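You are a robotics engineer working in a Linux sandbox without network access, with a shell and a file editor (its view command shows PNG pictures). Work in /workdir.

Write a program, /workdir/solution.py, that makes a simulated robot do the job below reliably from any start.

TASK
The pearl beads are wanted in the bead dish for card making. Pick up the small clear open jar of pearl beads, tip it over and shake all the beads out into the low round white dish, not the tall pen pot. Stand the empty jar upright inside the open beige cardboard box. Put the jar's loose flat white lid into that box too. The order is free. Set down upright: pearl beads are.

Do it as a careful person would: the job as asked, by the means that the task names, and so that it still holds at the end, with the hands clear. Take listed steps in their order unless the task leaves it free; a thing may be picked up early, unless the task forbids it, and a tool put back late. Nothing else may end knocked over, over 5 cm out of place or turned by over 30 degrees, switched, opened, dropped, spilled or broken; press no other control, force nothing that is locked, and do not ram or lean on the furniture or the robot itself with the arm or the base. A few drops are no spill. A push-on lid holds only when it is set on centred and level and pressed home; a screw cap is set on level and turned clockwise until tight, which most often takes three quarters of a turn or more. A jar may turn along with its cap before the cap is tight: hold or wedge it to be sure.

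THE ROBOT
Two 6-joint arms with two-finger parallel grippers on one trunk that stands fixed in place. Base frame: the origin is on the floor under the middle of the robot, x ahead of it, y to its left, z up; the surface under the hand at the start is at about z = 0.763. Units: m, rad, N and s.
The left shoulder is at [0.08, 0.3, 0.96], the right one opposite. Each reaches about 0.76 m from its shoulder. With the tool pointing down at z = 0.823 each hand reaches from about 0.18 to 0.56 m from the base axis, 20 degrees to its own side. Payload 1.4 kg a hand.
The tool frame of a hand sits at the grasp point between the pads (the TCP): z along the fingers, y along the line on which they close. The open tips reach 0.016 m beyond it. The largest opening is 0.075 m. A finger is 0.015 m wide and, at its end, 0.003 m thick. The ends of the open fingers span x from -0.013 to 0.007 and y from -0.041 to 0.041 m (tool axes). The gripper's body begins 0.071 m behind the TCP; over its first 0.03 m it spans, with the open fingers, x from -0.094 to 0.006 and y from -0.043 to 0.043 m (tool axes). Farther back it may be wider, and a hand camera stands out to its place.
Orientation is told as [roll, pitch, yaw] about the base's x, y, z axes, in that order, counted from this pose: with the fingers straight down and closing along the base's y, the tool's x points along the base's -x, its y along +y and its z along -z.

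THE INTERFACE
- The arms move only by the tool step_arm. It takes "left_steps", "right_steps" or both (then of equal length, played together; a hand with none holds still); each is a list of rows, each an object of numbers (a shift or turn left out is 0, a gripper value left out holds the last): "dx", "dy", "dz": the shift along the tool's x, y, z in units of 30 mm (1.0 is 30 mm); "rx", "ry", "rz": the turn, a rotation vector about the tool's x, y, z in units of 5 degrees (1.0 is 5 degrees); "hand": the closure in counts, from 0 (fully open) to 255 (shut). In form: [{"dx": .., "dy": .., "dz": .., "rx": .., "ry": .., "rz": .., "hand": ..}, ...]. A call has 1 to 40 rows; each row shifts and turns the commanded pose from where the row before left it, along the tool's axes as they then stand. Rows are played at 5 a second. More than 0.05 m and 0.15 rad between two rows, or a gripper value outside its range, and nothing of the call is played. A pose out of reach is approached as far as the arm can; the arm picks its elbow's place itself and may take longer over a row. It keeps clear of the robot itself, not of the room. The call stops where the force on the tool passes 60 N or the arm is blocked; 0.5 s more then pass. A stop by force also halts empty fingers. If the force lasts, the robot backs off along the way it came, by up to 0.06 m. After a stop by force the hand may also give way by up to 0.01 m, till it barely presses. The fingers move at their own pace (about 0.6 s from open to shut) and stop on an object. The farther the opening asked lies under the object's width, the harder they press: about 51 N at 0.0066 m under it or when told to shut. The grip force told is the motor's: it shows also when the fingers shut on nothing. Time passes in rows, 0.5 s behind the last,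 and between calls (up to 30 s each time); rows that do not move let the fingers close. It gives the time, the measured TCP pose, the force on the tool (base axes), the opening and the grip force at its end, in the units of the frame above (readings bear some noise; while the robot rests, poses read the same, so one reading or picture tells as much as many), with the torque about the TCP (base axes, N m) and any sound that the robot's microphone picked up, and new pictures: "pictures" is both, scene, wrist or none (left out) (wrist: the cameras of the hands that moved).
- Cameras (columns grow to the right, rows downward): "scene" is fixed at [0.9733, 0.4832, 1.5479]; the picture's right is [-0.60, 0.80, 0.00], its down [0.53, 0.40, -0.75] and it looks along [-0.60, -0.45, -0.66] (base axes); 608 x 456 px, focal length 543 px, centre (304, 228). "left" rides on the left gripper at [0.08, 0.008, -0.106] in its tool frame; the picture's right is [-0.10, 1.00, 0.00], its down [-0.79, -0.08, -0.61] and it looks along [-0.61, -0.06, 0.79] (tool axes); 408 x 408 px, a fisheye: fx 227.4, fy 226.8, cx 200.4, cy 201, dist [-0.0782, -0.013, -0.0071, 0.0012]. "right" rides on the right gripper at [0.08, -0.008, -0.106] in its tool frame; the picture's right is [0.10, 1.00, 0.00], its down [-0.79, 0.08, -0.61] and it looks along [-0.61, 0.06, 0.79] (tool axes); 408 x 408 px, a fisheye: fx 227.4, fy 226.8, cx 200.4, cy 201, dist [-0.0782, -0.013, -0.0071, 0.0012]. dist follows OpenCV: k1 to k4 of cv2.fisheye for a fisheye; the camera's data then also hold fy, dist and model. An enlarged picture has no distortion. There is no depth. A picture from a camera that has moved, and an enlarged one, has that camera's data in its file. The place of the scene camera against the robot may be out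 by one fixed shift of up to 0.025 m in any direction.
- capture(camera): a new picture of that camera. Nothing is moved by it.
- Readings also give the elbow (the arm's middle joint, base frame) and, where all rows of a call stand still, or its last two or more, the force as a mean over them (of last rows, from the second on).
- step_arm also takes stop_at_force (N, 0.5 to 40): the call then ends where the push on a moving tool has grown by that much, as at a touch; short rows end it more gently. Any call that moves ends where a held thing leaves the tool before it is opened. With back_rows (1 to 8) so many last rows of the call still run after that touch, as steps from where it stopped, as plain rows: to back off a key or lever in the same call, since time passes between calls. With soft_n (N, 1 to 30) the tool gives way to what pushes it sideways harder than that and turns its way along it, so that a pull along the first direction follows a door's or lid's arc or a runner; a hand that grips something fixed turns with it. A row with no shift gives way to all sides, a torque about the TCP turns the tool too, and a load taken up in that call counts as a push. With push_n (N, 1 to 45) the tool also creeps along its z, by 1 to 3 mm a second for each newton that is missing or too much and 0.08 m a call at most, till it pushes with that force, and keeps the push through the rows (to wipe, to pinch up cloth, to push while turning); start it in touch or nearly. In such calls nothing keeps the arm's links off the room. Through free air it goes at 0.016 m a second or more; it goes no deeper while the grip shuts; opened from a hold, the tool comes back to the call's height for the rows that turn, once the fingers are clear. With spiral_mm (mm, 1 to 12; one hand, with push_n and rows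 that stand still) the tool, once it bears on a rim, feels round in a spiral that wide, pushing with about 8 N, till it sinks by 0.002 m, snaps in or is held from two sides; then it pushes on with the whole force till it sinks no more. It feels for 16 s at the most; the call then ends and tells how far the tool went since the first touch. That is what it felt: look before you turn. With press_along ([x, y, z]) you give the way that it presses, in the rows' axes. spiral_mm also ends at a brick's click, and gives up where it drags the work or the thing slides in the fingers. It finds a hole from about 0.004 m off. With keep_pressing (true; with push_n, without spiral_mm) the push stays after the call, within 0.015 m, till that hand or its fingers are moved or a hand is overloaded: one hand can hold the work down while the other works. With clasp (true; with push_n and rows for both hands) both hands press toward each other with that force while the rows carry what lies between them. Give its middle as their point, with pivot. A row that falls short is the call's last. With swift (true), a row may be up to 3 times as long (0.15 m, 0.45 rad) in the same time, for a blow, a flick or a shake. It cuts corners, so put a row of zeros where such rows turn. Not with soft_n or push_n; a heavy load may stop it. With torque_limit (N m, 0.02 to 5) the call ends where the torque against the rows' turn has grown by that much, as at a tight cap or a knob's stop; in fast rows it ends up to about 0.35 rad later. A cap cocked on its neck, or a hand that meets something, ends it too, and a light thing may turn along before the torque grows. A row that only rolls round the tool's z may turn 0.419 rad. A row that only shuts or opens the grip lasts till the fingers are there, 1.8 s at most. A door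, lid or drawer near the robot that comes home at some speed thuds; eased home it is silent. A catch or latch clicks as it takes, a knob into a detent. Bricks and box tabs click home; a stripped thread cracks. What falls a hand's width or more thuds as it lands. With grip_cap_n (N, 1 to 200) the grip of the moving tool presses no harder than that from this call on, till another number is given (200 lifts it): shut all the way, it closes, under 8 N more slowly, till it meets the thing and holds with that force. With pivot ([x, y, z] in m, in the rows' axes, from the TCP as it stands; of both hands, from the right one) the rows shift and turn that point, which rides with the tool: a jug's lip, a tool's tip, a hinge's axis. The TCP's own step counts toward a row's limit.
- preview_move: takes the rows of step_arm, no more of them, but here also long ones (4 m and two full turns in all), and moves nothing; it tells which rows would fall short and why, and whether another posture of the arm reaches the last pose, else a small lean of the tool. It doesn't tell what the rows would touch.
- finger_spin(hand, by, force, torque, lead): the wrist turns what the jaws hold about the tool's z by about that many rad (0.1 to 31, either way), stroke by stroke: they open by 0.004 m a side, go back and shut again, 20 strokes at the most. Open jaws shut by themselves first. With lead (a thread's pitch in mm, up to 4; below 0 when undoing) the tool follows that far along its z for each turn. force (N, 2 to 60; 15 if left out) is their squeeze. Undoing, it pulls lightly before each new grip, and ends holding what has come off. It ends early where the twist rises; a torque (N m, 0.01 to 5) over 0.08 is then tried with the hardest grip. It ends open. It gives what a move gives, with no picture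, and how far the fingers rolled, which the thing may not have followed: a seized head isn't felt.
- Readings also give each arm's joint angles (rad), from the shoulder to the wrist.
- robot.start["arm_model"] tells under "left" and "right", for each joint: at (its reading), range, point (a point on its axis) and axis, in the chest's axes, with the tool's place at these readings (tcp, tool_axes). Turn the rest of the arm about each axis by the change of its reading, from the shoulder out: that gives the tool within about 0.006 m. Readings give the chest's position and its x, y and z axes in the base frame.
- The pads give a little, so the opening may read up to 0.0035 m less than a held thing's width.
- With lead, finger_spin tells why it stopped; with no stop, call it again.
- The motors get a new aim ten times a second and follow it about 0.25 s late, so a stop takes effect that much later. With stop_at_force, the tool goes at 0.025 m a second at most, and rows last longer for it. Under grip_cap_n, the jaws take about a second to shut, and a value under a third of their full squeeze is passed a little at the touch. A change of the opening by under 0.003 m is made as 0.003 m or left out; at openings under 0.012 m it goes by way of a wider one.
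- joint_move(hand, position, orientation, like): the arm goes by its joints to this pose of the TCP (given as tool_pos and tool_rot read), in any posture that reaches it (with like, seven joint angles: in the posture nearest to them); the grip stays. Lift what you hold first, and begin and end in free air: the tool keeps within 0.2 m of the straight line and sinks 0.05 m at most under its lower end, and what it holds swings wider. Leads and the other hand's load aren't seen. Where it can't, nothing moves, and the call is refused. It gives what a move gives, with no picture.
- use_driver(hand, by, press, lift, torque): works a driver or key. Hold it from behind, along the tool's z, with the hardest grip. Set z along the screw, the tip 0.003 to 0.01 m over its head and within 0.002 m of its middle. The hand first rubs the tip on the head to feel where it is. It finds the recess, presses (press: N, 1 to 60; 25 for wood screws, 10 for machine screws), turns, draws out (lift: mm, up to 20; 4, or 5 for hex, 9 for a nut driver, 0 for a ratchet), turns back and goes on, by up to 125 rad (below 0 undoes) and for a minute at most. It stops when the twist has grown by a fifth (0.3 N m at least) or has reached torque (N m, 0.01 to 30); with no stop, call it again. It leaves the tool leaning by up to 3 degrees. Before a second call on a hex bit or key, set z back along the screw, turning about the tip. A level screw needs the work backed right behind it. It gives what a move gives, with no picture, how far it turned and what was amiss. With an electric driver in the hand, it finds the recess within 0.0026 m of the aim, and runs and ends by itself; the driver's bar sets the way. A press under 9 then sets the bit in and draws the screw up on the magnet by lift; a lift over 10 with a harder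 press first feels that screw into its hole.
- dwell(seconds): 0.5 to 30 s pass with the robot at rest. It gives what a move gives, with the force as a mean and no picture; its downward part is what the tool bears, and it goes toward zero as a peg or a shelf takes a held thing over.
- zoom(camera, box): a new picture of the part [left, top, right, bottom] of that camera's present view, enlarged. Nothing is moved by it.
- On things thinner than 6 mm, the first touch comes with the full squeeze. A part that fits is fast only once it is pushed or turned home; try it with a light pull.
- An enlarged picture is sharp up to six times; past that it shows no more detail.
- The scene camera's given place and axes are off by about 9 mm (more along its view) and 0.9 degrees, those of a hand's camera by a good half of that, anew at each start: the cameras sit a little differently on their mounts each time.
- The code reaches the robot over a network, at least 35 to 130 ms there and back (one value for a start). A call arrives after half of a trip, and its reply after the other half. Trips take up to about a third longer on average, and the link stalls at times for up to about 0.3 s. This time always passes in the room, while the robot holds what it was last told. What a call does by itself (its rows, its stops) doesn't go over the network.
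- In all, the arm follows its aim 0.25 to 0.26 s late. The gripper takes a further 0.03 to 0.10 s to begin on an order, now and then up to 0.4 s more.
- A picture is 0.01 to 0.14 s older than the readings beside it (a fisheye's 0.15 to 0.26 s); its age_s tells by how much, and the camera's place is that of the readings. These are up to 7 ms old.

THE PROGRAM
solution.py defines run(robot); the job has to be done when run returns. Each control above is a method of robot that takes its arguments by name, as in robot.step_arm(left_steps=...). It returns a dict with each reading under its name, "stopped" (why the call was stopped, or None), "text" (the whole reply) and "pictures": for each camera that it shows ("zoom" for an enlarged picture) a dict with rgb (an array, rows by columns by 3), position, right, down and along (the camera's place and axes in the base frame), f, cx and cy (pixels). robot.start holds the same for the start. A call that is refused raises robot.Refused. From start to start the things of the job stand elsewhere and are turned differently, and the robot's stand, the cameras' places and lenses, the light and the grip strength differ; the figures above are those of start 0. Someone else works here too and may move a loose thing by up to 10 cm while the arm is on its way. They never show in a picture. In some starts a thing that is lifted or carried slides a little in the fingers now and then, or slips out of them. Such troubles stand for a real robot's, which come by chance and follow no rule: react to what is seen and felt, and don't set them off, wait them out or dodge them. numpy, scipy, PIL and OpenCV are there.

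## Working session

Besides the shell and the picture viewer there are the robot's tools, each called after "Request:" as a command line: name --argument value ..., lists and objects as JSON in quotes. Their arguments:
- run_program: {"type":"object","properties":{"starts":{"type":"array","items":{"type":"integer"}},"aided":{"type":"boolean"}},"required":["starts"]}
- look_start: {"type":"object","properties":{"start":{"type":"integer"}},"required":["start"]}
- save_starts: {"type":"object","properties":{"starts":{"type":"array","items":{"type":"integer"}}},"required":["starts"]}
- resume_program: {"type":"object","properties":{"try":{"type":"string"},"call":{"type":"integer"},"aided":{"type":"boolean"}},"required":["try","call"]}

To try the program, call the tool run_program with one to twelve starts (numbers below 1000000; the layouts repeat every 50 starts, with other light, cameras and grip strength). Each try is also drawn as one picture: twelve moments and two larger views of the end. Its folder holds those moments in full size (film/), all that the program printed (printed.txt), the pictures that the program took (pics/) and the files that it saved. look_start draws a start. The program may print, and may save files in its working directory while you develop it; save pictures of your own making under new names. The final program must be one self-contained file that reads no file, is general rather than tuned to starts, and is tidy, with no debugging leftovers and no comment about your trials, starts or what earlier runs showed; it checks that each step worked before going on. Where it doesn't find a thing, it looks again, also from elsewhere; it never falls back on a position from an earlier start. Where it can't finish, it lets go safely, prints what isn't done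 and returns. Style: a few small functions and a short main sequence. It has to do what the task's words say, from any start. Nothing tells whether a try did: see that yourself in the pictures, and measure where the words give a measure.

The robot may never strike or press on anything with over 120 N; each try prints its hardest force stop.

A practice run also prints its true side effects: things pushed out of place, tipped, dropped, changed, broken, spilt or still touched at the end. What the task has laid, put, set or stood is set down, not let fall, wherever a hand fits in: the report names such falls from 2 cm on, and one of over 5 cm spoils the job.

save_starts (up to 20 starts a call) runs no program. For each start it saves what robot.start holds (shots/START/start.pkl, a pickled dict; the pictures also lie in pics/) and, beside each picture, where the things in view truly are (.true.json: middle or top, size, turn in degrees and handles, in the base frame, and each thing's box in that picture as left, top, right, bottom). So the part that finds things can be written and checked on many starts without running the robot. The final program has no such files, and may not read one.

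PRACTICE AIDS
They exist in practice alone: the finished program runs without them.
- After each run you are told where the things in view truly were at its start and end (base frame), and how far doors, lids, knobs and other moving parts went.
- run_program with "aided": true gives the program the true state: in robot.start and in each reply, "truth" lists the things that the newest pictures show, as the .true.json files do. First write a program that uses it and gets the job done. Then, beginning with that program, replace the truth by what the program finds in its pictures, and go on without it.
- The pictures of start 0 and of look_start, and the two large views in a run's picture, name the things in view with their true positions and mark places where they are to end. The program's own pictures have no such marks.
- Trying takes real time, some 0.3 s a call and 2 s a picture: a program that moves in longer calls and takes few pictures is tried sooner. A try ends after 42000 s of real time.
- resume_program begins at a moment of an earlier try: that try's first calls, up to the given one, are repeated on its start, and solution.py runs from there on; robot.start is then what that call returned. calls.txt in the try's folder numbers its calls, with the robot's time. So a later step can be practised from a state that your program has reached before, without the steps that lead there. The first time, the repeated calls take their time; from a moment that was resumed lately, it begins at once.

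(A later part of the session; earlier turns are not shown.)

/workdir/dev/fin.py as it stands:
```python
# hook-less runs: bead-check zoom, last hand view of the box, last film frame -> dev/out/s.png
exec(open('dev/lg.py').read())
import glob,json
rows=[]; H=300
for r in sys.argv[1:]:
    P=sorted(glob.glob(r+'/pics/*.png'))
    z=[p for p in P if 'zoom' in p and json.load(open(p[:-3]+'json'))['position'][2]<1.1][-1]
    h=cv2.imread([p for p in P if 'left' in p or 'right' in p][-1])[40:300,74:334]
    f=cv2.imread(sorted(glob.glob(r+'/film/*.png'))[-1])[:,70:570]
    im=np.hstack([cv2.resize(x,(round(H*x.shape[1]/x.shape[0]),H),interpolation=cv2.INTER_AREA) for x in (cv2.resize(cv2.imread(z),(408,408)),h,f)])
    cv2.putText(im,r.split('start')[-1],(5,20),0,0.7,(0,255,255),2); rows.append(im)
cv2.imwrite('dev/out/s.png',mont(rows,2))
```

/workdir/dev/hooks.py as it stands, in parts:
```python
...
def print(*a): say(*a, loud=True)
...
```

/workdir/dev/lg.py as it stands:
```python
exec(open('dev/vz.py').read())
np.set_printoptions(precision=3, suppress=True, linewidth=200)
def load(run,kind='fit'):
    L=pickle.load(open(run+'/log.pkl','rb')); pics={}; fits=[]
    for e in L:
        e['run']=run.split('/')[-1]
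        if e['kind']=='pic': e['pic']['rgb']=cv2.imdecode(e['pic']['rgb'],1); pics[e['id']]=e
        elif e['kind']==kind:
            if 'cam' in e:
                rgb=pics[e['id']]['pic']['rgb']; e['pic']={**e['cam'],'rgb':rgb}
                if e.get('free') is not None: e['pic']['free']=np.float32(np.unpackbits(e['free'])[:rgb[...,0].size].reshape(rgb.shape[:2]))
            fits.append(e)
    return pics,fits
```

View /workdir/dev/out/s.png

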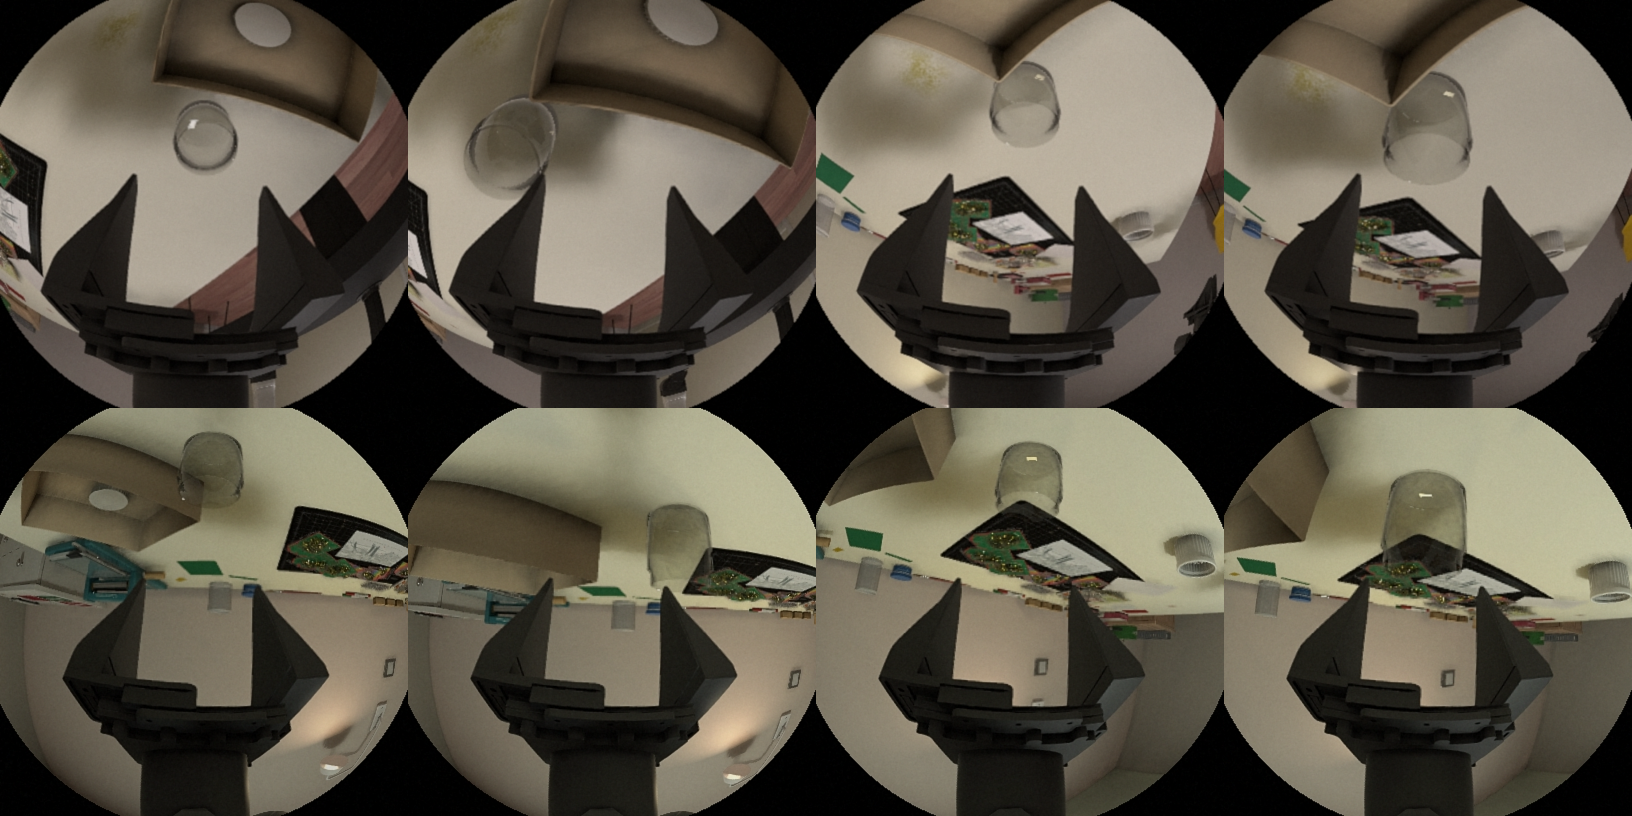

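Request:
run_program --starts '[40,41,42,43,44,45,46,47,48,49]'

```text
start 40: the program ran to its end; ended at 265 s after 164 calls; force stops 0; side effects: none; picture: runs/039_start40/film.png
truly, at the start (base frame, m): pearl beads jar middle [0.614, 0.16, 0.797], turned 8.0 degrees; bead dish middle [0.499, 0.288, 0.787], turned 49.0 degrees; card box top [0.539, -0.195, 0.766], turned 69.0 degrees; jar lid middle [0.477, 0.123, 0.77], turned -91.0 degrees; card box middle [0.539, -0.195, 0.794], turned 69.0 degrees; cover of the winter card middle [0.767, 0.299, 0.768], turned to -0.0 degrees (shut 0.0, open 170.0); paper sheet middle [0.705, 0.575, 0.766], its own corners [[0.686, 0.702, 0.764], [0.581, 0.61, 0.764], [0.723, 0.448, 0.767], [0.828, 0.54, 0.767]], 100% lying open; press cover plate middle [0.812, -0.371, 0.807], turned to 0.0 degrees (shut 0.0, open 108.0); paper sheet middle [0.707, 0.579, 0.766], its own corners [[0.686, 0.706, 0.765], [0.583, 0.612, 0.765], [0.729, 0.453, 0.768], [0.832, 0.547, 0.768]], 100% lying open; press bed middle [0.814, -0.37, 0.799], slid to 0.0 (shut 0.0, open 0.25); gift tag middle [0.793, 0.142, 0.774], turned -125.0 degrees; craft mat middle [0.82, 0.318, 0.766], turned -91.0 degrees
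truly, at the end (base frame, m): pearl beads jar middle [0.491, -0.176, 0.801], turned -61.0 degrees; bead dish middle [0.499, 0.288, 0.787], turned 49.0 degrees; card box top [0.538, -0.194, 0.766], turned 69.0 degrees; jar lid middle [0.566, -0.193, 0.774], turned -78.0 degrees; card box middle [0.538, -0.194, 0.794], turned 69.0 degrees
truly, parts that move: cover of the winter card turns from 0 (shut) to 170 (open) degrees: -0 at the start, -0 to -0 on the way, -0 at the end; press cover plate turns from 0 (shut) to 108 (open) degrees: 0 at the start, 0 to 0 on the way, 0 at the end; press bed slides from 0 (shut) to 250 (open) mm: 0 at the start, 0 to 0 on the way, 0 at the end; press crank turns from 0 (shut) to 1800 (open) degrees: 0 at the start, 0 to 0 on the way, 0 at the end; press roller turns from 0 (shut) to 360 (open) degrees: -0 at the start, -0 to -0 on the way, -0 at the end; floating hinge of the press cover slides from 0 (shut) to 1 (open) mm: -0.3 at the start, -0.3 to -0.3 on the way, -0.3 at the end; roller bearings slides from 0 (shut) to 3 (open) mm: -0 at the start, -0 to -0 on the way, -0 at the end

start 41: the program ran to its end; ended at 299 s after 187 calls; force stops 0; side effects: none; picture: runs/039_start41/film.png
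truly, at the start (base frame, m): pearl beads jar middle [0.49, -0.036, 0.799], turned 11.0 degrees; bead dish middle [0.515, 0.316, 0.789], turned -15.0 degrees; card box top [0.456, -0.229, 0.768], turned -16.0 degrees; jar lid middle [0.466, 0.067, 0.772], turned -96.0 degrees; card box middle [0.456, -0.229, 0.796], turned -16.0 degrees; press cover plate middle [0.752, -0.457, 0.809], turned to 0.0 degrees (shut 0.0, open 108.0); press bed middle [0.754, -0.457, 0.801], slid to 0.0 (shut 0.0, open 0.25); cover of the winter card middle [0.772, 0.214, 0.77], turned to -0.0 degrees (shut 0.0, open 170.0); paper sheet middle [0.737, 0.495, 0.768], its own corners [[0.73, 0.623, 0.767], [0.617, 0.541, 0.767], [0.743, 0.366, 0.77], [0.856, 0.448, 0.77]], 100% lying open; paper sheet middle [0.74, 0.499, 0.768], its own corners [[0.731, 0.627, 0.767], [0.619, 0.543, 0.767], [0.749, 0.371, 0.77], [0.861, 0.455, 0.77]], 100% lying open; craft mat middle [0.826, 0.228, 0.768], turned -96.0 degrees
truly, at the end (base frame, m): pearl beads jar middle [0.449, -0.282, 0.803], turned 49.0 degrees; bead dish middle [0.515, 0.316, 0.789], turned -15.0 degrees; card box top [0.46, -0.228, 0.768], turned -15.0 degrees; jar lid middle [0.484, -0.209, 0.776], turned -114.0 degrees; card box middle [0.46, -0.228, 0.796], turned -15.0 degrees
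truly, parts that move: press cover plate turns from 0 (shut) to 108 (open) degrees: 0 at the start, 0 to 0 on the way, 0 at the end; press bed slides from 0 (shut) to 250 (open) mm: 0 at the start, 0 to 0 on the way, 0 at the end; cover of the winter card turns from 0 (shut) to 170 (open) degrees: -0 at the start, -0 to -0 on the way, -0 at the end; press crank turns from 0 (shut) to 1800 (open) degrees: 0 at the start, 0 to 0 on the way, 0 at the end
Trouble: the jar slipped

start 42: the program ran to its end; ended at 262 s after 173 calls; force stops 0; side effects: none; picture: runs/039_start42/film.png
truly, at the start (base frame, m): pearl beads jar middle [0.563, 0.046, 0.798], turned 45.0 degrees; bead dish middle [0.36, 0.136, 0.788], turned -112.0 degrees; card box top [0.414, -0.358, 0.766], turned 157.0 degrees; jar lid middle [0.416, 0.018, 0.771], turned -95.0 degrees; card box middle [0.414, -0.358, 0.795], turned 157.0 degrees; paper sheet middle [0.676, 0.453, 0.767], its own corners [[0.666, 0.581, 0.765], [0.555, 0.496, 0.765], [0.685, 0.324, 0.768], [0.797, 0.409, 0.768]], 100% lying open; paper sheet middle [0.679, 0.457, 0.767], its own corners [[0.666, 0.585, 0.765], [0.557, 0.498, 0.765], [0.691, 0.329, 0.768], [0.801, 0.416, 0.768]], 100% lying open; cover of the winter card middle [0.718, 0.173, 0.768], turned to -0.0 degrees (shut 0.0, open 170.0); press cover plate middle [0.715, -0.499, 0.807], turned to 0.0 degrees (shut 0.0, open 108.0); press bed middle [0.717, -0.498, 0.799], slid to 0.0 (shut 0.0, open 0.25); gift tag middle [0.78, 0.323, 0.777], turned -81.0 degrees; craft mat middle [0.772, 0.188, 0.766], turned -95.0 degrees; gift tag middle [0.733, 0.014, 0.775], turned -129.0 degrees
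truly, at the end (base frame, m): pearl beads jar middle [0.388, -0.404, 0.802], turned 110.0 degrees; bead dish middle [0.36, 0.136, 0.788], turned -112.0 degrees; card box top [0.417, -0.359, 0.766], turned 156.0 degrees; jar lid middle [0.441, -0.346, 0.775], turned -143.0 degrees; card box middle [0.417, -0.359, 0.795], turned 156.0 degrees
truly, parts that move: cover of the winter card turns from 0 (shut) to 170 (open) degrees: -0 at the start, -0 to -0 on the way, -0 at the end; press cover plate turns from 0 (shut) to 108 (open) degrees: 0 at the start, 0 to 0 on the way, 0 at the end; press bed slides from 0 (shut) to 250 (open) mm: 0 at the start, 0 to 0 on the way, 0 at the end; press crank turns from 0 (shut) to 1800 (open) degrees: 0 at the start, 0 to 0 on the way, 0 at the end; roller bearings slides from 0 (shut) to 3 (open) mm: -0 at the start, -0 to -0 on the way, -0 at the end; press roller turns from 0 (shut) to 360 (open) degrees: -0 at the start, -0 to -0 on the way, -0 at the end
Trouble: the lid stands elsewhere

start 43: the program ran to its end; ended at 299 s after 191 calls; force stops 0; side effects: none; picture: runs/039_start43/film.png
truly, at the start (base frame, m): pearl beads jar middle [0.592, 0.024, 0.799], turned 167.0 degrees; bead dish middle [0.518, 0.334, 0.789], turned -56.0 degrees; card box top [0.542, -0.182, 0.768], turned -27.0 degrees; jar lid middle [0.468, 0.1, 0.772], turned -86.0 degrees; card box middle [0.542, -0.182, 0.796], turned -27.0 degrees; cover of the winter card middle [0.741, 0.302, 0.77], turned to -0.0 degrees (shut 0.0, open 170.0); paper sheet middle [0.653, 0.571, 0.768], its own corners [[0.622, 0.696, 0.766], [0.527, 0.594, 0.766], [0.683, 0.446, 0.769], [0.779, 0.548, 0.769]], 100% lying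 open; paper sheet middle [0.655, 0.576, 0.768], its own corners [[0.622, 0.7, 0.767], [0.528, 0.596, 0.767], [0.689, 0.452, 0.77], [0.782, 0.555, 0.77]], 100% lying open; craft mat middle [0.791, 0.326, 0.768], turned -86.0 degrees; gift tag middle [0.781, 0.148, 0.776], turned -119.0 degrees; gift tag middle [0.777, 0.461, 0.778], turned -72.0 degrees
truly, at the end (base frame, m): pearl beads jar middle [0.512, -0.239, 0.803], turned 172.0 degrees; bead dish middle [0.518, 0.334, 0.789], turned -56.0 degrees; card box top [0.536, -0.186, 0.768], turned -27.0 degrees; jar lid middle [0.564, -0.163, 0.776], turned -139.0 degrees; card box middle [0.536, -0.186, 0.796], turned -27.0 degrees
truly, parts that move: cover of the winter card turns from 0 (shut) to 170 (open) degrees: -0 at the start, -0 to -0 on the way, -0 at the end; press cover plate turns from 0 (shut) to 108 (open) degrees: 0 at the start, 0 to 0 on the way, 0 at the end; press bed slides from 0 (shut) to 250 (open) mm: 0 at the start, 0 to 0 on the way, 0 at the end; press crank turns from 0 (shut) to 1800 (open) degrees: 0 at the start, 0 to 0 on the way, 0 at the end
Trouble: the arm can't follow this pour
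Trouble: the jar is not where it was

start 44: the program ran to its end; ended at 256 s after 159 calls; force stops 0; side effects: none; picture: runs/039_start44/film.png
truly, at the start (base frame, m): pearl beads jar middle [0.664, -0.039, 0.8], turned -23.0 degrees; bead dish middle [0.396, 0.204, 0.79], turned -127.0 degrees; card box top [0.511, -0.248, 0.768], turned -152.0 degrees; jar lid middle [0.424, 0.067, 0.773], turned -90.0 degrees; card box middle [0.511, -0.248, 0.797], turned -152.0 degrees; cover of the winter card middle [0.712, 0.246, 0.77], turned to -0.0 degrees (shut 0.0, open 170.0); paper sheet middle [0.647, 0.521, 0.768], its own corners [[0.627, 0.648, 0.767], [0.523, 0.555, 0.767], [0.667, 0.394, 0.77], [0.771, 0.487, 0.77]], 100% lying open; paper sheet middle [0.65, 0.526, 0.769], its own corners [[0.627, 0.652, 0.767], [0.525, 0.556, 0.767], [0.673, 0.399, 0.77], [0.775, 0.495, 0.77]], 100% lying open; craft mat middle [0.765, 0.265, 0.768], turned -90.0 degrees; gift tag middle [0.762, 0.401, 0.779], turned -77.0 degrees; press cover plate middle [0.764, -0.424, 0.809], turned to 0.0 degrees (shut 0.0, open 108.0); press bed middle [0.766, -0.423, 0.801], slid to 0.0 (shut 0.0, open 0.25); gift tag middle [0.74, 0.089, 0.776], turned -124.0 degrees; gift tag middle [0.837, 0.33, 0.776], turned -70.0 degrees
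truly, at the end (base frame, m): pearl beads jar middle [0.485, -0.201, 0.804], turned -136.0 degrees; bead dish middle [0.396, 0.204, 0.79], turned -127.0 degrees; card box top [0.506, -0.248, 0.768], turned -152.0 degrees; jar lid middle [0.53, -0.275, 0.777], turned -122.0 degrees; card box middle [0.506, -0.248, 0.797], turned -152.0 degrees
truly, parts that move: cover of the winter card turns from 0 (shut) to 170 (open) degrees: -0 at the start, -0 to -0 on the way, -0 at the end; press cover plate turns from 0 (shut) to 108 (open) degrees: 0 at the start, 0 to 0 on the way, 0 at the end; press bed slides from 0 (shut) to 250 (open) mm: 0 at the start, 0 to 0 on the way, 0 at the end; press crank turns from 0 (shut) to 1800 (open) degrees: 0 at the start, 0 to 0 on the way, 0 at the end; press roller turns from 0 (shut) to 360 (open) degrees: -0 at the start, -0 to -0 on the way, -0 at the end; roller bearings slides from 0 (shut) to 3 (open) mm: -0 at the start, -0 to -0 on the way, -0 at the end

start 45: the program ran to its end; ended at 266 s after 160 calls; force stops 0; side effects: none; picture: runs/039_start45/film.png
truly, at the start (base frame, m): pearl beads jar middle [0.426, -0.035, 0.787], turned -172.0 degrees; bead dish middle [0.477, 0.401, 0.777], turned -170.0 degrees; card box top [0.475, -0.221, 0.755], turned 97.0 degrees; jar lid middle [0.424, 0.147, 0.76], turned -89.0 degrees; card box middle [0.475, -0.221, 0.784], turned 97.0 degrees; cover of the winter card middle [0.707, 0.333, 0.758], turned to -0.0 degrees (shut 0.0, open 170.0); gift tag middle [0.739, 0.177, 0.764], turned -123.0 degrees; craft mat middle [0.759, 0.354, 0.756], turned -89.0 degrees; press cover plate middle [0.777, -0.335, 0.797], turned to 0.0 degrees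 (shut 0.0, open 108.0); press bed middle [0.779, -0.334, 0.789], slid to 0.0 (shut 0.0, open 0.25); paper sheet middle [0.635, 0.606, 0.756], its own corners [[0.611, 0.733, 0.754], [0.51, 0.637, 0.754], [0.658, 0.48, 0.757], [0.76, 0.576, 0.757]], 100% lying open; paper sheet middle [0.637, 0.611, 0.756], its own corners [[0.611, 0.737, 0.755], [0.512, 0.639, 0.755], [0.664, 0.485, 0.758], [0.763, 0.583, 0.758]], 100% lying open; gift tag middle [0.753, 0.489, 0.766], turned -75.0 degrees
truly, at the end (base frame, m): pearl beads jar middle [0.423, -0.254, 0.791], turned -70.0 degrees; bead dish middle [0.477, 0.401, 0.777], turned -170.0 degrees; card box top [0.475, -0.221, 0.755], turned 97.0 degrees; jar lid middle [0.492, -0.213, 0.764], turned -56.0 degrees; card box middle [0.475, -0.221, 0.784], turned 97.0 degrees
truly, parts that move: cover of the winter card turns from 0 (shut) to 170 (open) degrees: -0 at the start, -0 to -0 on the way, -0 at the end; press cover plate turns from 0 (shut) to 108 (open) degrees: 0 at the start, 0 to 0 on the way, 0 at the end; press bed slides from 0 (shut) to 250 (open) mm: 0 at the start, 0 to 0 on the way, 0 at the end; press roller turns from 0 (shut) to 360 (open) degrees: -0 at the start, -0 to -0 on the way, -0 at the end; press crank turns from 0 (shut) to 1800 (open) degrees: 0 at the start, 0 to 0 on the way, 0 at the end; roller bearings slides from 0 (shut) to 3 (open) mm: -0 at the start, -0 to -0 on the way, -0 at the end; floating hinge of the press cover slides from 0 (shut) to 1 (open) mm: -0.3 at the start, -0.3 to -0.3 on the way, -0.3 at the end

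start 46: the program ran to its end; ended at 285 s after 184 calls; force stops 0; side effects: none; picture: runs/039_start46/film.png
truly, at the start (base frame, m): pearl beads jar middle [0.594, -0.047, 0.787], turned -92.0 degrees; bead dish middle [0.555, 0.214, 0.777], turned 57.0 degrees; card box top [0.635, -0.21, 0.755], turned -104.0 degrees; jar lid middle [0.5, 0.079, 0.76], turned -96.0 degrees; card box middle [0.635, -0.21, 0.784], turned -104.0 degrees; press cover plate middle [0.785, -0.445, 0.796], turned to 0.0 degrees (shut 0.0, open 108.0); press bed middle [0.788, -0.445, 0.788], slid to 0.0 (shut 0.0, open 0.25); cover of the winter card middle [0.805, 0.226, 0.757], turned to -0.0 degrees (shut 0.0, open 170.0); paper sheet middle [0.77, 0.506, 0.755], its own corners [[0.763, 0.635, 0.754], [0.65, 0.553, 0.754], [0.776, 0.378, 0.757], [0.89, 0.46, 0.757]], 100% lying open
truly, at the end (base frame, m): pearl beads jar middle [0.588, -0.195, 0.791], turned -130.0 degrees; bead dish middle [0.555, 0.214, 0.777], turned 57.0 degrees; card box top [0.635, -0.21, 0.755], turned -104.0 degrees; jar lid middle [0.666, -0.198, 0.764], turned -82.0 degrees; card box middle [0.635, -0.21, 0.784], turned -104.0 degrees
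truly, parts that move: press cover plate turns from 0 (shut) to 108 (open) degrees: 0 at the start, 0 to 0 on the way, 0 at the end; press bed slides from 0 (shut) to 250 (open) mm: 0 at the start, 0 to 0 on the way, 0 at the end; cover of the winter card turns from 0 (shut) to 170 (open) degrees: -0 at the start, -0 to -0 on the way, -0 at the end; press crank turns from 0 (shut) to 1800 (open) degrees: 0 at the start, 0 to 0 on the way, 0 at the end; press roller turns from 0 (shut) to 360 (open) degrees: -0 at the start, -0 to -0 on the way, -0 at the end; roller bearings slides from 0 (shut) to 3 (open) mm: -0 at the start, -0 to -0 on the way, -0 at the end; floating hinge of the press cover slides from 0 (shut) to 1 (open) mm: -0.3 at the start, -0.3 to -0.3 on the way, -0.3 at the end
Trouble: the lid stands elsewhere

start 47: the program ran to its end; ended at 306 s after 187 calls; force stops 0; side effects: none; picture: runs/039_start47/film.png
truly, at the start (base frame, m): pearl beads jar middle [0.497, 0.003, 0.79], turned 66.0 degrees; bead dish middle [0.536, 0.246, 0.78], turned -105.0 degrees; card box top [0.447, -0.176, 0.759], turned -67.0 degrees; jar lid middle [0.436, 0.115, 0.763], turned -93.0 degrees; card box middle [0.447, -0.176, 0.787], turned -67.0 degrees; cover of the winter card middle [0.732, 0.28, 0.761], turned to -0.0 degrees (shut 0.0, open 170.0); press cover plate middle [0.754, -0.391, 0.8], turned to 0.0 degrees (shut 0.0, open 108.0); press bed middle [0.756, -0.39, 0.792], slid to 0.0 (shut 0.0, open 0.25); paper sheet middle [0.679, 0.558, 0.759], its own corners [[0.665, 0.686, 0.757], [0.557, 0.597, 0.757], [0.693, 0.43, 0.76], [0.802, 0.519, 0.76]], 100% lying open; craft mat middle [0.785, 0.297, 0.759], turned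 -93.0 degrees; gift tag middle [0.753, 0.122, 0.767], turned -127.0 degrees; paper sheet middle [0.682, 0.563, 0.759], its own corners [[0.665, 0.69, 0.758], [0.559, 0.599, 0.758], [0.699, 0.435, 0.761], [0.805, 0.526, 0.761]], 100% lying open; gift tag middle [0.789, 0.433, 0.77], turned -79.0 degrees
truly, at the end (base frame, m): pearl beads jar middle [0.395, -0.214, 0.794], turned 45.0 degrees; bead dish middle [0.536, 0.246, 0.78], turned -105.0 degrees; card box top [0.447, -0.177, 0.759], turned -67.0 degrees; jar lid middle [0.469, -0.181, 0.767], turned 177.0 degrees; card box middle [0.447, -0.177, 0.787], turned -67.0 degrees
truly, parts that move: cover of the winter card turns from 0 (shut) to 170 (open) degrees: -0 at the start, -0 to -0 on the way, -0 at the end; press cover plate turns from 0 (shut) to 108 (open) degrees: 0 at the start, 0 to 0 on the way, 0 at the end; press bed slides from 0 (shut) to 250 (open) mm: 0 at the start, 0 to 0 on the way, 0 at the end; press crank turns from 0 (shut) to 1800 (open) degrees: 0 at the start, 0 to 0 on the way, 0 at the end
Trouble: the lid stands elsewhere
Trouble: no safe grip on the jar

start 48: the program ran to its end; ended at 279 s after 179 calls; force stops 0; side effects: none; picture: runs/039_start48/film.png
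truly, at the start (base frame, m): pearl beads jar middle [0.551, 0.178, 0.8], turned 116.0 degrees; bead dish middle [0.523, 0.423, 0.79], turned 140.0 degrees; card box top [0.65, -0.051, 0.769], turned -97.0 degrees; jar lid middle [0.466, 0.179, 0.773], turned -85.0 degrees; card box middle [0.65, -0.051, 0.797], turned -97.0 degrees; cover of the winter card middle [0.738, 0.381, 0.771], turned to -0.0 degrees (shut 0.0, open 170.0); gift tag middle [0.779, 0.227, 0.777], turned -119.0 degrees; craft mat middle [0.789, 0.405, 0.769], turned -85.0 degrees; paper sheet middle [0.65, 0.65, 0.769], its own corners [[0.619, 0.775, 0.768], [0.523, 0.673, 0.768], [0.681, 0.525, 0.771], [0.776, 0.627, 0.771]], 100% lying open
truly, at the end (base frame, m): pearl beads jar middle [0.597, -0.035, 0.804], turned 119.0 degrees; bead dish middle [0.523, 0.423, 0.79], turned 140.0 degrees; card box top [0.642, -0.049, 0.769], turned -97.0 degrees; jar lid middle [0.655, -0.027, 0.777], turned -80.0 degrees; card box middle [0.642, -0.049, 0.797], turned -97.0 degrees
truly, parts that move: cover of the winter card turns from 0 (shut) to 170 (open) degrees: -0 at the start, -0 to -0 on the way, -0 at the end; press cover plate turns from 0 (shut) to 108 (open) degrees: 0 at the start, 0 to 0 on the way, 0 at the end; press bed slides from 0 (shut) to 250 (open) mm: 0 at the start, 0 to 0 on the way, 0 at the end; press crank turns from 0 (shut) to 1800 (open) degrees: 0 at the start, 0 to 0 on the way, 0 at the end; press roller turns from 0 (shut) to 360 (open) degrees: -0 at the start, -0 to -0 on the way, -0 at the end; roller bearings slides from 0 (shut) to 3 (open) mm: -0 at the start, -0 to -0 on the way, -0 at the end; floating hinge of the press cover slides from 0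 (shut) to 1 (open) mm: -0.3 at the start, -0.3 to -0.3 on the way, -0.3 at the end
Trouble: no safe grip on the jar

start 49: the program ran to its end; ended at 245 s after 157 calls; force stops 0; side effects: none; picture: runs/039_start49/film.png
truly, at the start (base frame, m): pearl beads jar middle [0.564, -0.08, 0.8], turned 106.0 degrees; bead dish middle [0.507, 0.259, 0.79], turned 45.0 degrees; card box top [0.554, -0.305, 0.769], turned 164.0 degrees; jar lid middle [0.47, 0.025, 0.773], turned -96.0 degrees; card box middle [0.554, -0.305, 0.797], turned 164.0 degrees; paper sheet middle [0.74, 0.453, 0.769], its own corners [[0.733, 0.581, 0.768], [0.62, 0.499, 0.768], [0.746, 0.324, 0.771], [0.859, 0.406, 0.771]], 100% lying open; paper sheet middle [0.743, 0.457, 0.769], its own corners [[0.733, 0.585, 0.768], [0.622, 0.501, 0.768], [0.752, 0.329, 0.771], [0.864, 0.413, 0.771]], 100% lying open; cover of the winter card middle [0.775, 0.172, 0.771], turned to -0.0 degrees (shut 0.0, open 170.0); press cover plate middle [0.756, -0.499, 0.81], turned to 0.0 degrees (shut 0.0, open 108.0); press bed middle [0.758, -0.499, 0.802], slid to 0.0 (shut 0.0, open 0.25)
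truly, at the end (base frame, m): pearl beads jar middle [0.539, -0.366, 0.804], turned 140.0 degrees; bead dish middle [0.507, 0.259, 0.79], turned 45.0 degrees; card box top [0.554, -0.308, 0.769], turned 164.0 degrees; jar lid middle [0.564, -0.28, 0.777], turned -144.0 degrees; card box middle [0.554, -0.308, 0.797], turned 164.0 degrees
truly, parts that move: cover of the winter card turns from 0 (shut) to 170 (open) degrees: -0 at the start, -0 to -0 on the way, -0 at the end; press cover plate turns from 0 (shut) to 108 (open) degrees: 0 at the start, 0 to 0 on the way, 0 at the end; press bed slides from 0 (shut) to 250 (open) mm: 0 at the start, 0 to 0 on the way, 0 at the end; press crank turns from 0 (shut) to 1800 (open) degrees: 0 at the start, 0 to 0 on the way, 0 at the end; roller bearings slides from 0 (shut) to 3 (open) mm: -0 at the start, -0 to -0 on the way, -0 at the end; press roller turns from 0 (shut) to 360 (open) degrees: -0 at the start, -0 to -0 on the way, -0 at the end; floating hinge of the press cover slides from 0 (shut) to 1 (open) mm: -0.3 at the start, -0.3 to -0.3 on the way, -0.3 at the end
```

```bash
cd /workdir && python dev/fin.py runs/039_* && python - <<'EOF'
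import numpy as np
E={40:([.491,-.176,.801],[.566,-.193,.774],[.538,-.194,.794],69,[.539,-.195]),
41:([.449,-.282,.803],[.484,-.209,.776],[.46,-.228,.796],-15,[.456,-.229]),
42:([.388,-.404,.802],[.441,-.346,.775],[.417,-.359,.795],156,[.414,-.358]),
43:([.512,-.239,.803],[.564,-.163,.776],[.536,-.186,.796],-27,[.542,-.182]),
44:([.485,-.201,.804],[.53,-.275,.777],[.506,-.248,.797],-152,[.511,-.248]),
45:([.423,-.254,.791],[.492,-.213,.764],[.475,-.221,.784],97,[.475,-.221]),
46:([.588,-.195,.791],[.666,-.198,.764],[.635,-.21,.784],-104,[.635,-.21]),
47:([.395,-.214,.794],[.469,-.181,.767],[.447,-.177,.787],-67,[.447,-.176]),
48:([.597,-.035,.804],[.655,-.027,.777],[.642,-.049,.797],-97,[.65,-.051]),
49:([.539,-.366,.804],[.564,-.28,.777],[.554,-.308,.797],164,[.554,-.305])}
for s,(j,l,b,y,b0) in E.items():
    a=np.radians(y);R=np.array([[np.cos(a),-np.sin(a),0],[np.sin(a),np.cos(a),0],[0,0,1]])
    f=lambda p:np.round(np.subtract(p,b)@R*1000).astype(int)
    print(s,'jar in box frame',f(j),'lid',f(l),'gap',round(1000*np.hypot(j[0]-l[0],j[1]-l[1])-58.5),'box moved',round(1000*np.hypot(b[0]-b0[0],b[1]-b0[1])))
EOF
for s in 41 47 48; do grep dwell runs/039_start$s/calls.txt | tr '\n' ';'; ls runs/039_start$s/pics | grep png | sed 's/.png//' | tr '\n' ' '; echo; done
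```

```text
40 jar in box frame [ 0 50  7] lid [ 11 -26 -20] gap 18 box moved 1
41 jar in box frame [  3 -55   7] lid [ 18  25 -20] gap 22 box moved 4
42 jar in box frame [ 8 53  7] lid [-17 -22 -20] gap 20 box moved 3
43 jar in box frame [  3 -58   7] lid [ 15  33 -20] gap 34 box moved 7
44 jar in box frame [ -4 -51   7] lid [ -9  35 -20] gap 28 box moved 5
45 jar in box frame [-26  56   7] lid [  6 -18 -20] gap 22 box moved 0
46 jar in box frame [ -3 -49   7] lid [-19  27 -20] gap 20 box moved 0
47 jar in box frame [ 14 -62   7] lid [ 12  19 -20] gap 23 box moved 1
48 jar in box frame [ -8 -46   7] lid [-23  10 -20] gap 0 box moved 8
49 jar in box frame [-2 60  7] lid [ -2 -30 -20] gap 31 box moved 3
134 212.5 s dwell;136 214.6 s dwell;000_left 000_right 000_scene 001_left 002_right 008_scene 009_zoom 010_zoom 011_zoom 013_zoom 018_right 021_right 025_right 033_right 036_right 037_right 055_right 056_right 061_scene 062_zoom 063_zoom 068_left 071_left 074_left 082_left 086_left 088_left 091_left 099_zoom 102_zoom 104_zoom 106_zoom 108_zoom 125_left 126_zoom 139_left 143_scene 144_zoom 145_zoom 149_right 153_right 156_right 179_scene 180_zoom 181_zoom 184_right 189_right 191_right 196_right 199_right 200_right 215_right 216_right 
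15 24.5 s dwell;17 26.6 s dwell;141 231.1 s dwell;143 233.2 s dwell;000_left 000_right 000_scene 001_left 002_right 008_scene 009_zoom 010_zoom 012_zoom 013_zoom 017_right 025_scene 026_zoom 027_zoom 028_zoom 033_right 037_right 041_right 047_right 050_right 051_right 069_right 070_right 075_scene 076_zoom 077_zoom 081_left 085_left 087_left 096_left 101_left 103_left 106_left 114_zoom 116_zoom 118_zoom 121_zoom 123_zoom 139_left 140_zoom 158_left 163_scene 164_zoom 165_zoom 169_right 176_scene 177_zoom 178_zoom 183_right 187_right 190_right 197_right 199_right 200_right 216_right 217_right 
134 205.2 s dwell;136 207.2 s dwell;000_left 000_right 000_scene 001_left 002_right 008_scene 009_zoom 010_zoom 011_zoom 013_zoom 018_right 024_right 027_right 034_right 038_right 039_right 061_right 062_right 067_scene 068_zoom 069_zoom 073_left 078_left 082_left 088_left 093_left 095_left 098_left 106_zoom 108_zoom 111_zoom 113_zoom 115_zoom 132_left 133_zoom 150_left 154_scene 155_zoom 156_zoom 160_right 167_scene 168_zoom 169_zoom 172_left 176_left 178_left 183_left 187_left 188_left 206_right 207_right 
```

View /workdir/dev/out/s.png

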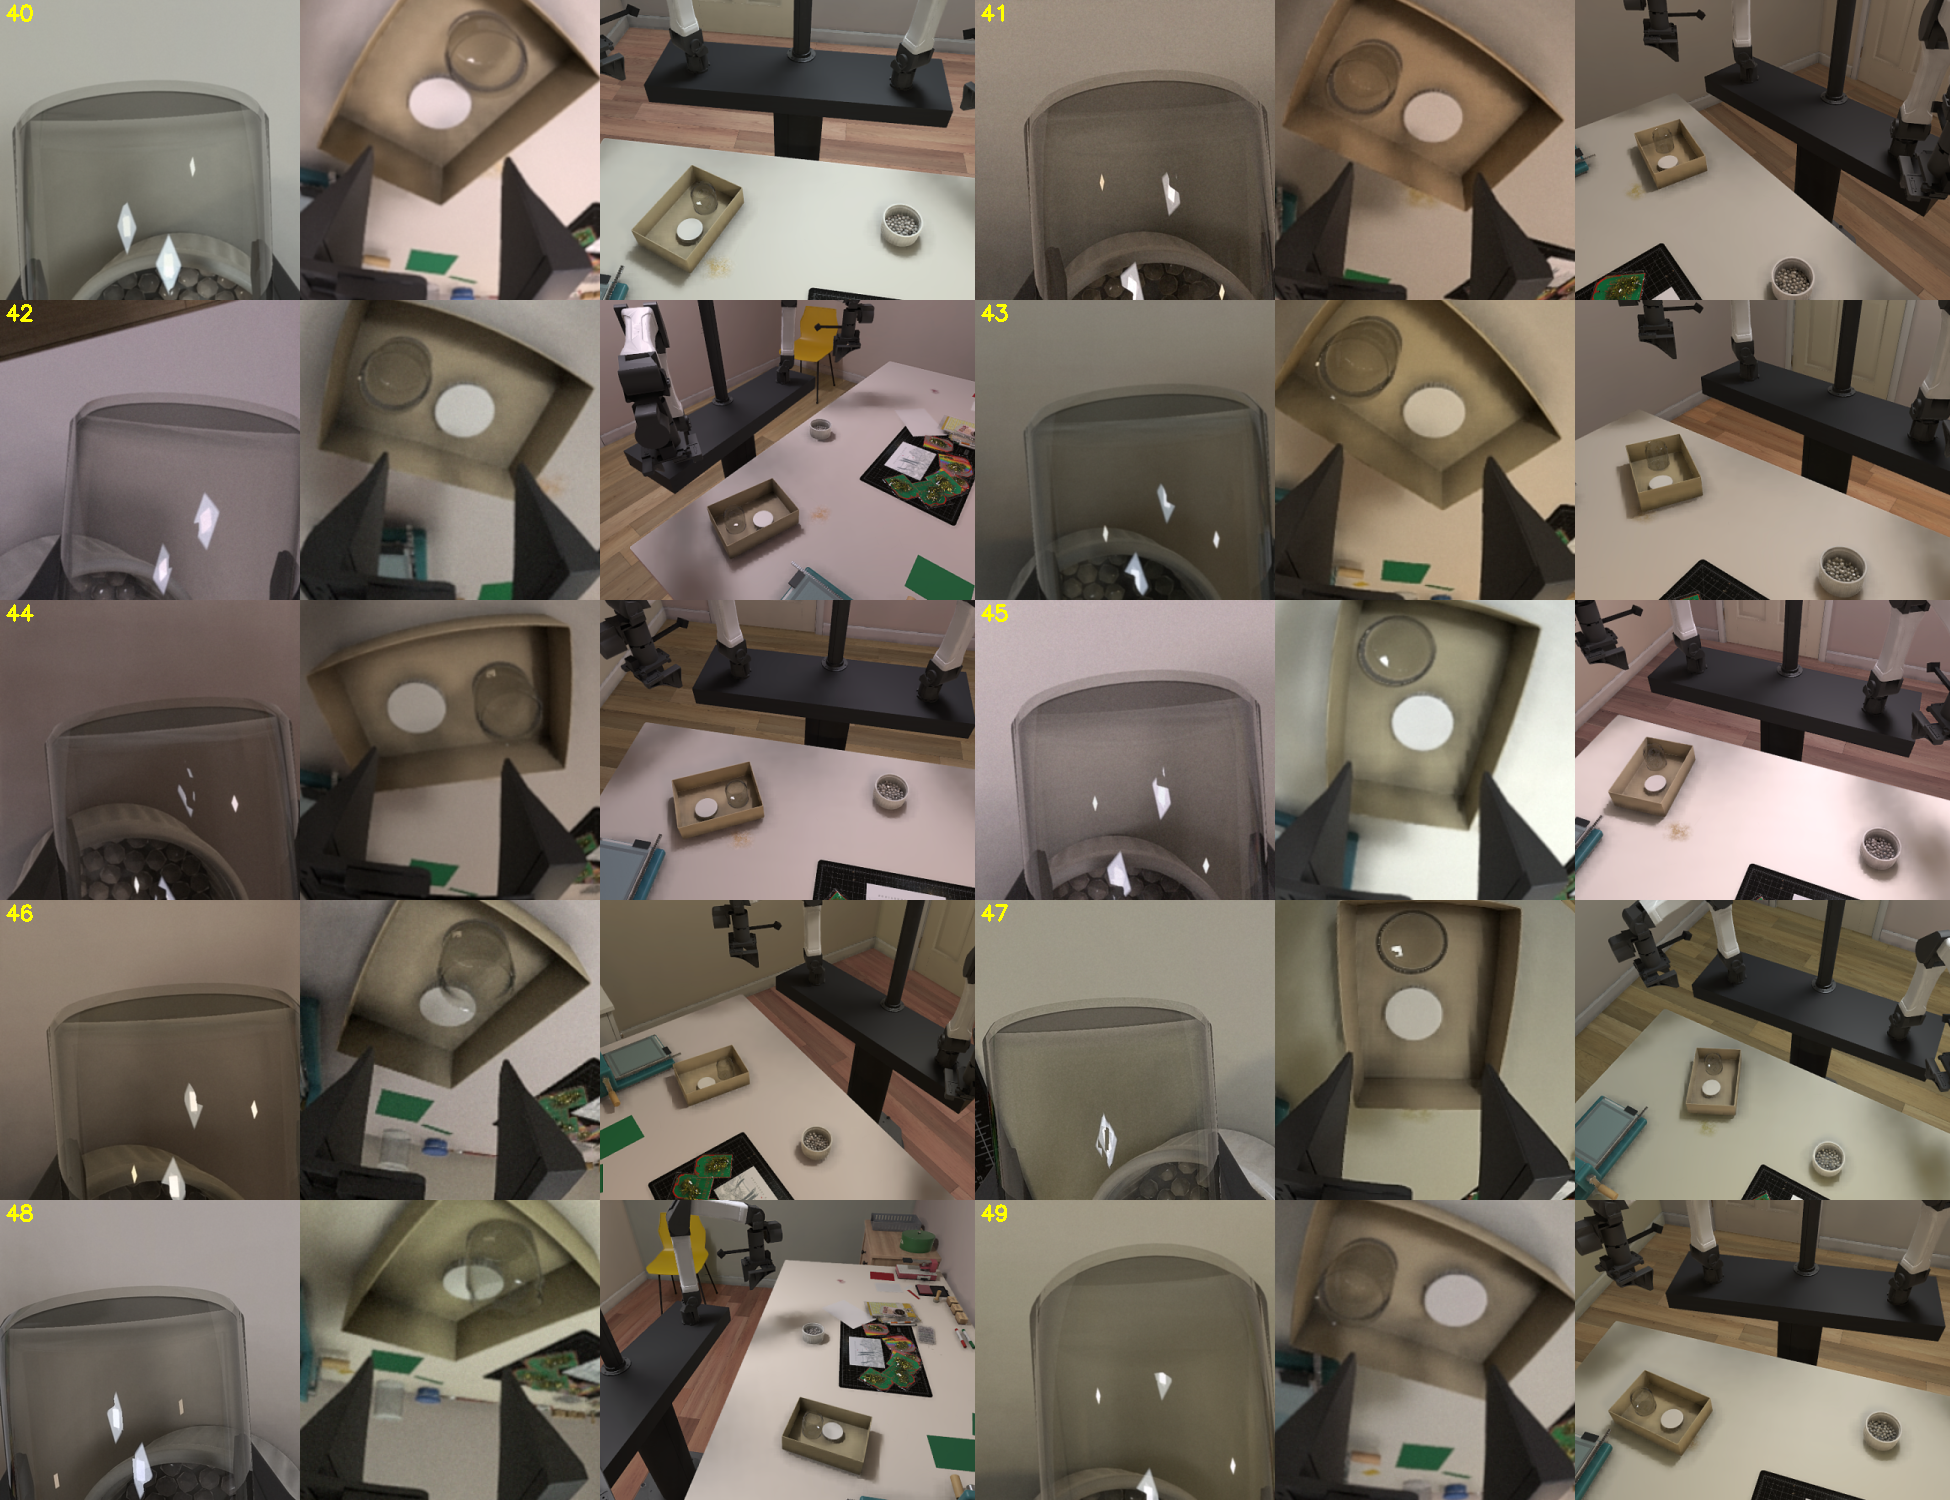

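```bash
cd /workdir && sed -n 128,156p runs/039_start41/calls.txt | tr '\n' ';'; echo; cat runs/039_start41/printed.txt; grep -l "Not done" runs/03[789]_*/printed.txt; cmp solution.py dev/clean_038.py && echo "solution unchanged"; python - <<'EOF'
import cv2,numpy as np
cv2.imwrite('dev/out/s.png',np.hstack([cv2.imread(f'runs/039_start41/pics/{n}_right.png') for n in (156,184,196)]))
EOF
```

```text
128 204.2 s step_arm;129 205.0 s step_arm;130 205.1 s capture;131 206.3 s step_arm;132 208.0 s step_arm;133 211.4 s step_arm;134 212.5 s dwell;135 213.5 s step_arm;136 214.6 s dwell;137 216.4 s step_arm;138 218.2 s step_arm;139 219.2 s step_arm;140 220.1 s step_arm;141 221.1 s step_arm;142 223.7 s step_arm;143 226.3 s step_arm;144 227.5 s step_arm;145 230.9 s step_arm;146 231.9 s step_arm;147 232.9 s step_arm;148 233.7 s step_arm;149 237.7 s step_arm;150 237.8 s capture;151 240.1 s zoom;152 241.6 s zoom;153 243.3 s step_arm;154 248.3 s step_arm;155 248.4 s capture;156 249.6 s step_arm;
Trouble: the jar slipped
solution unchanged
```

View /workdir/runs/039_start41/film.png

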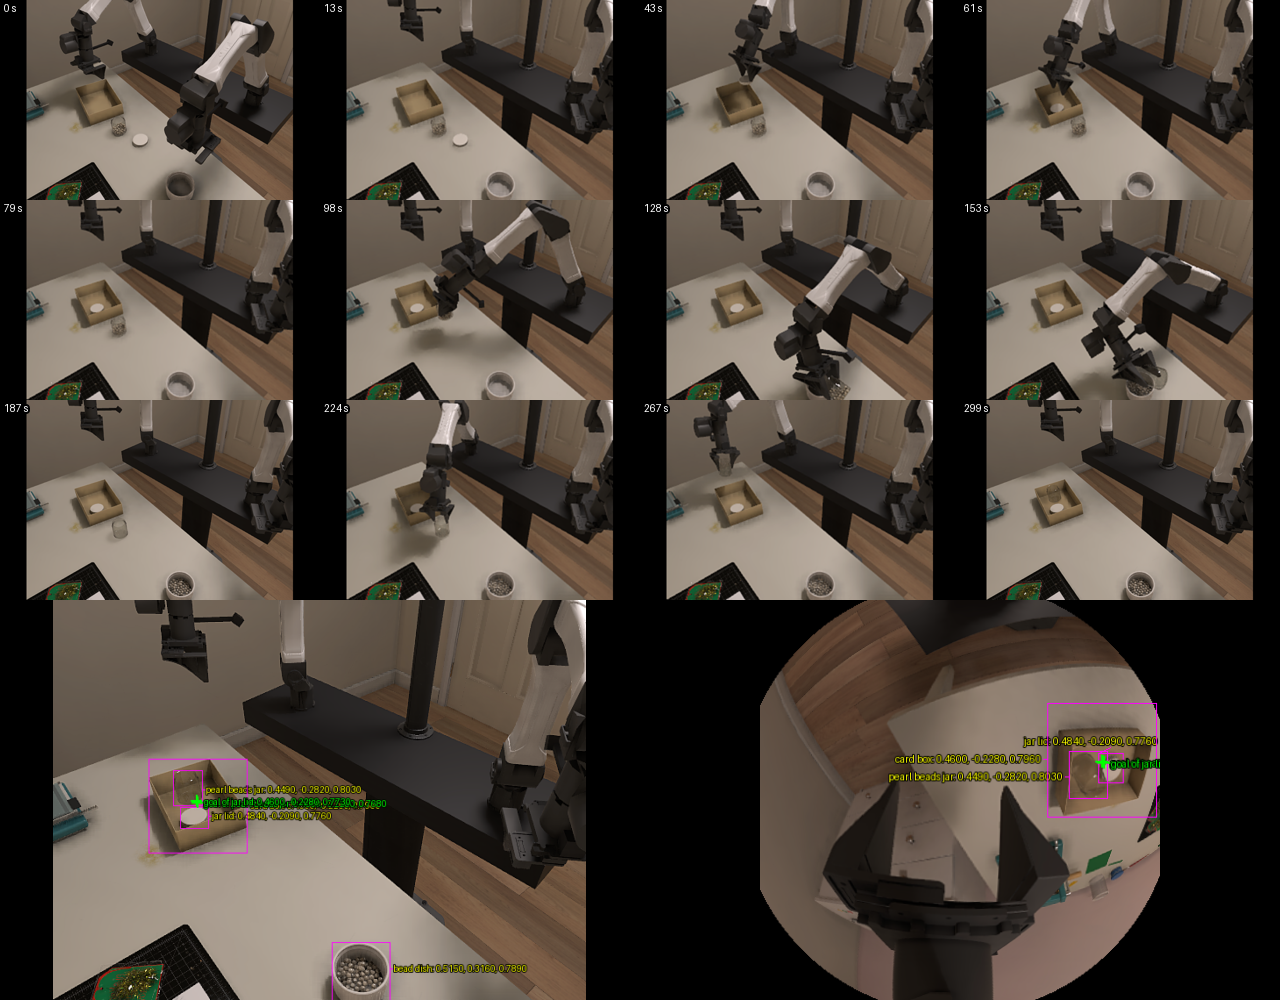

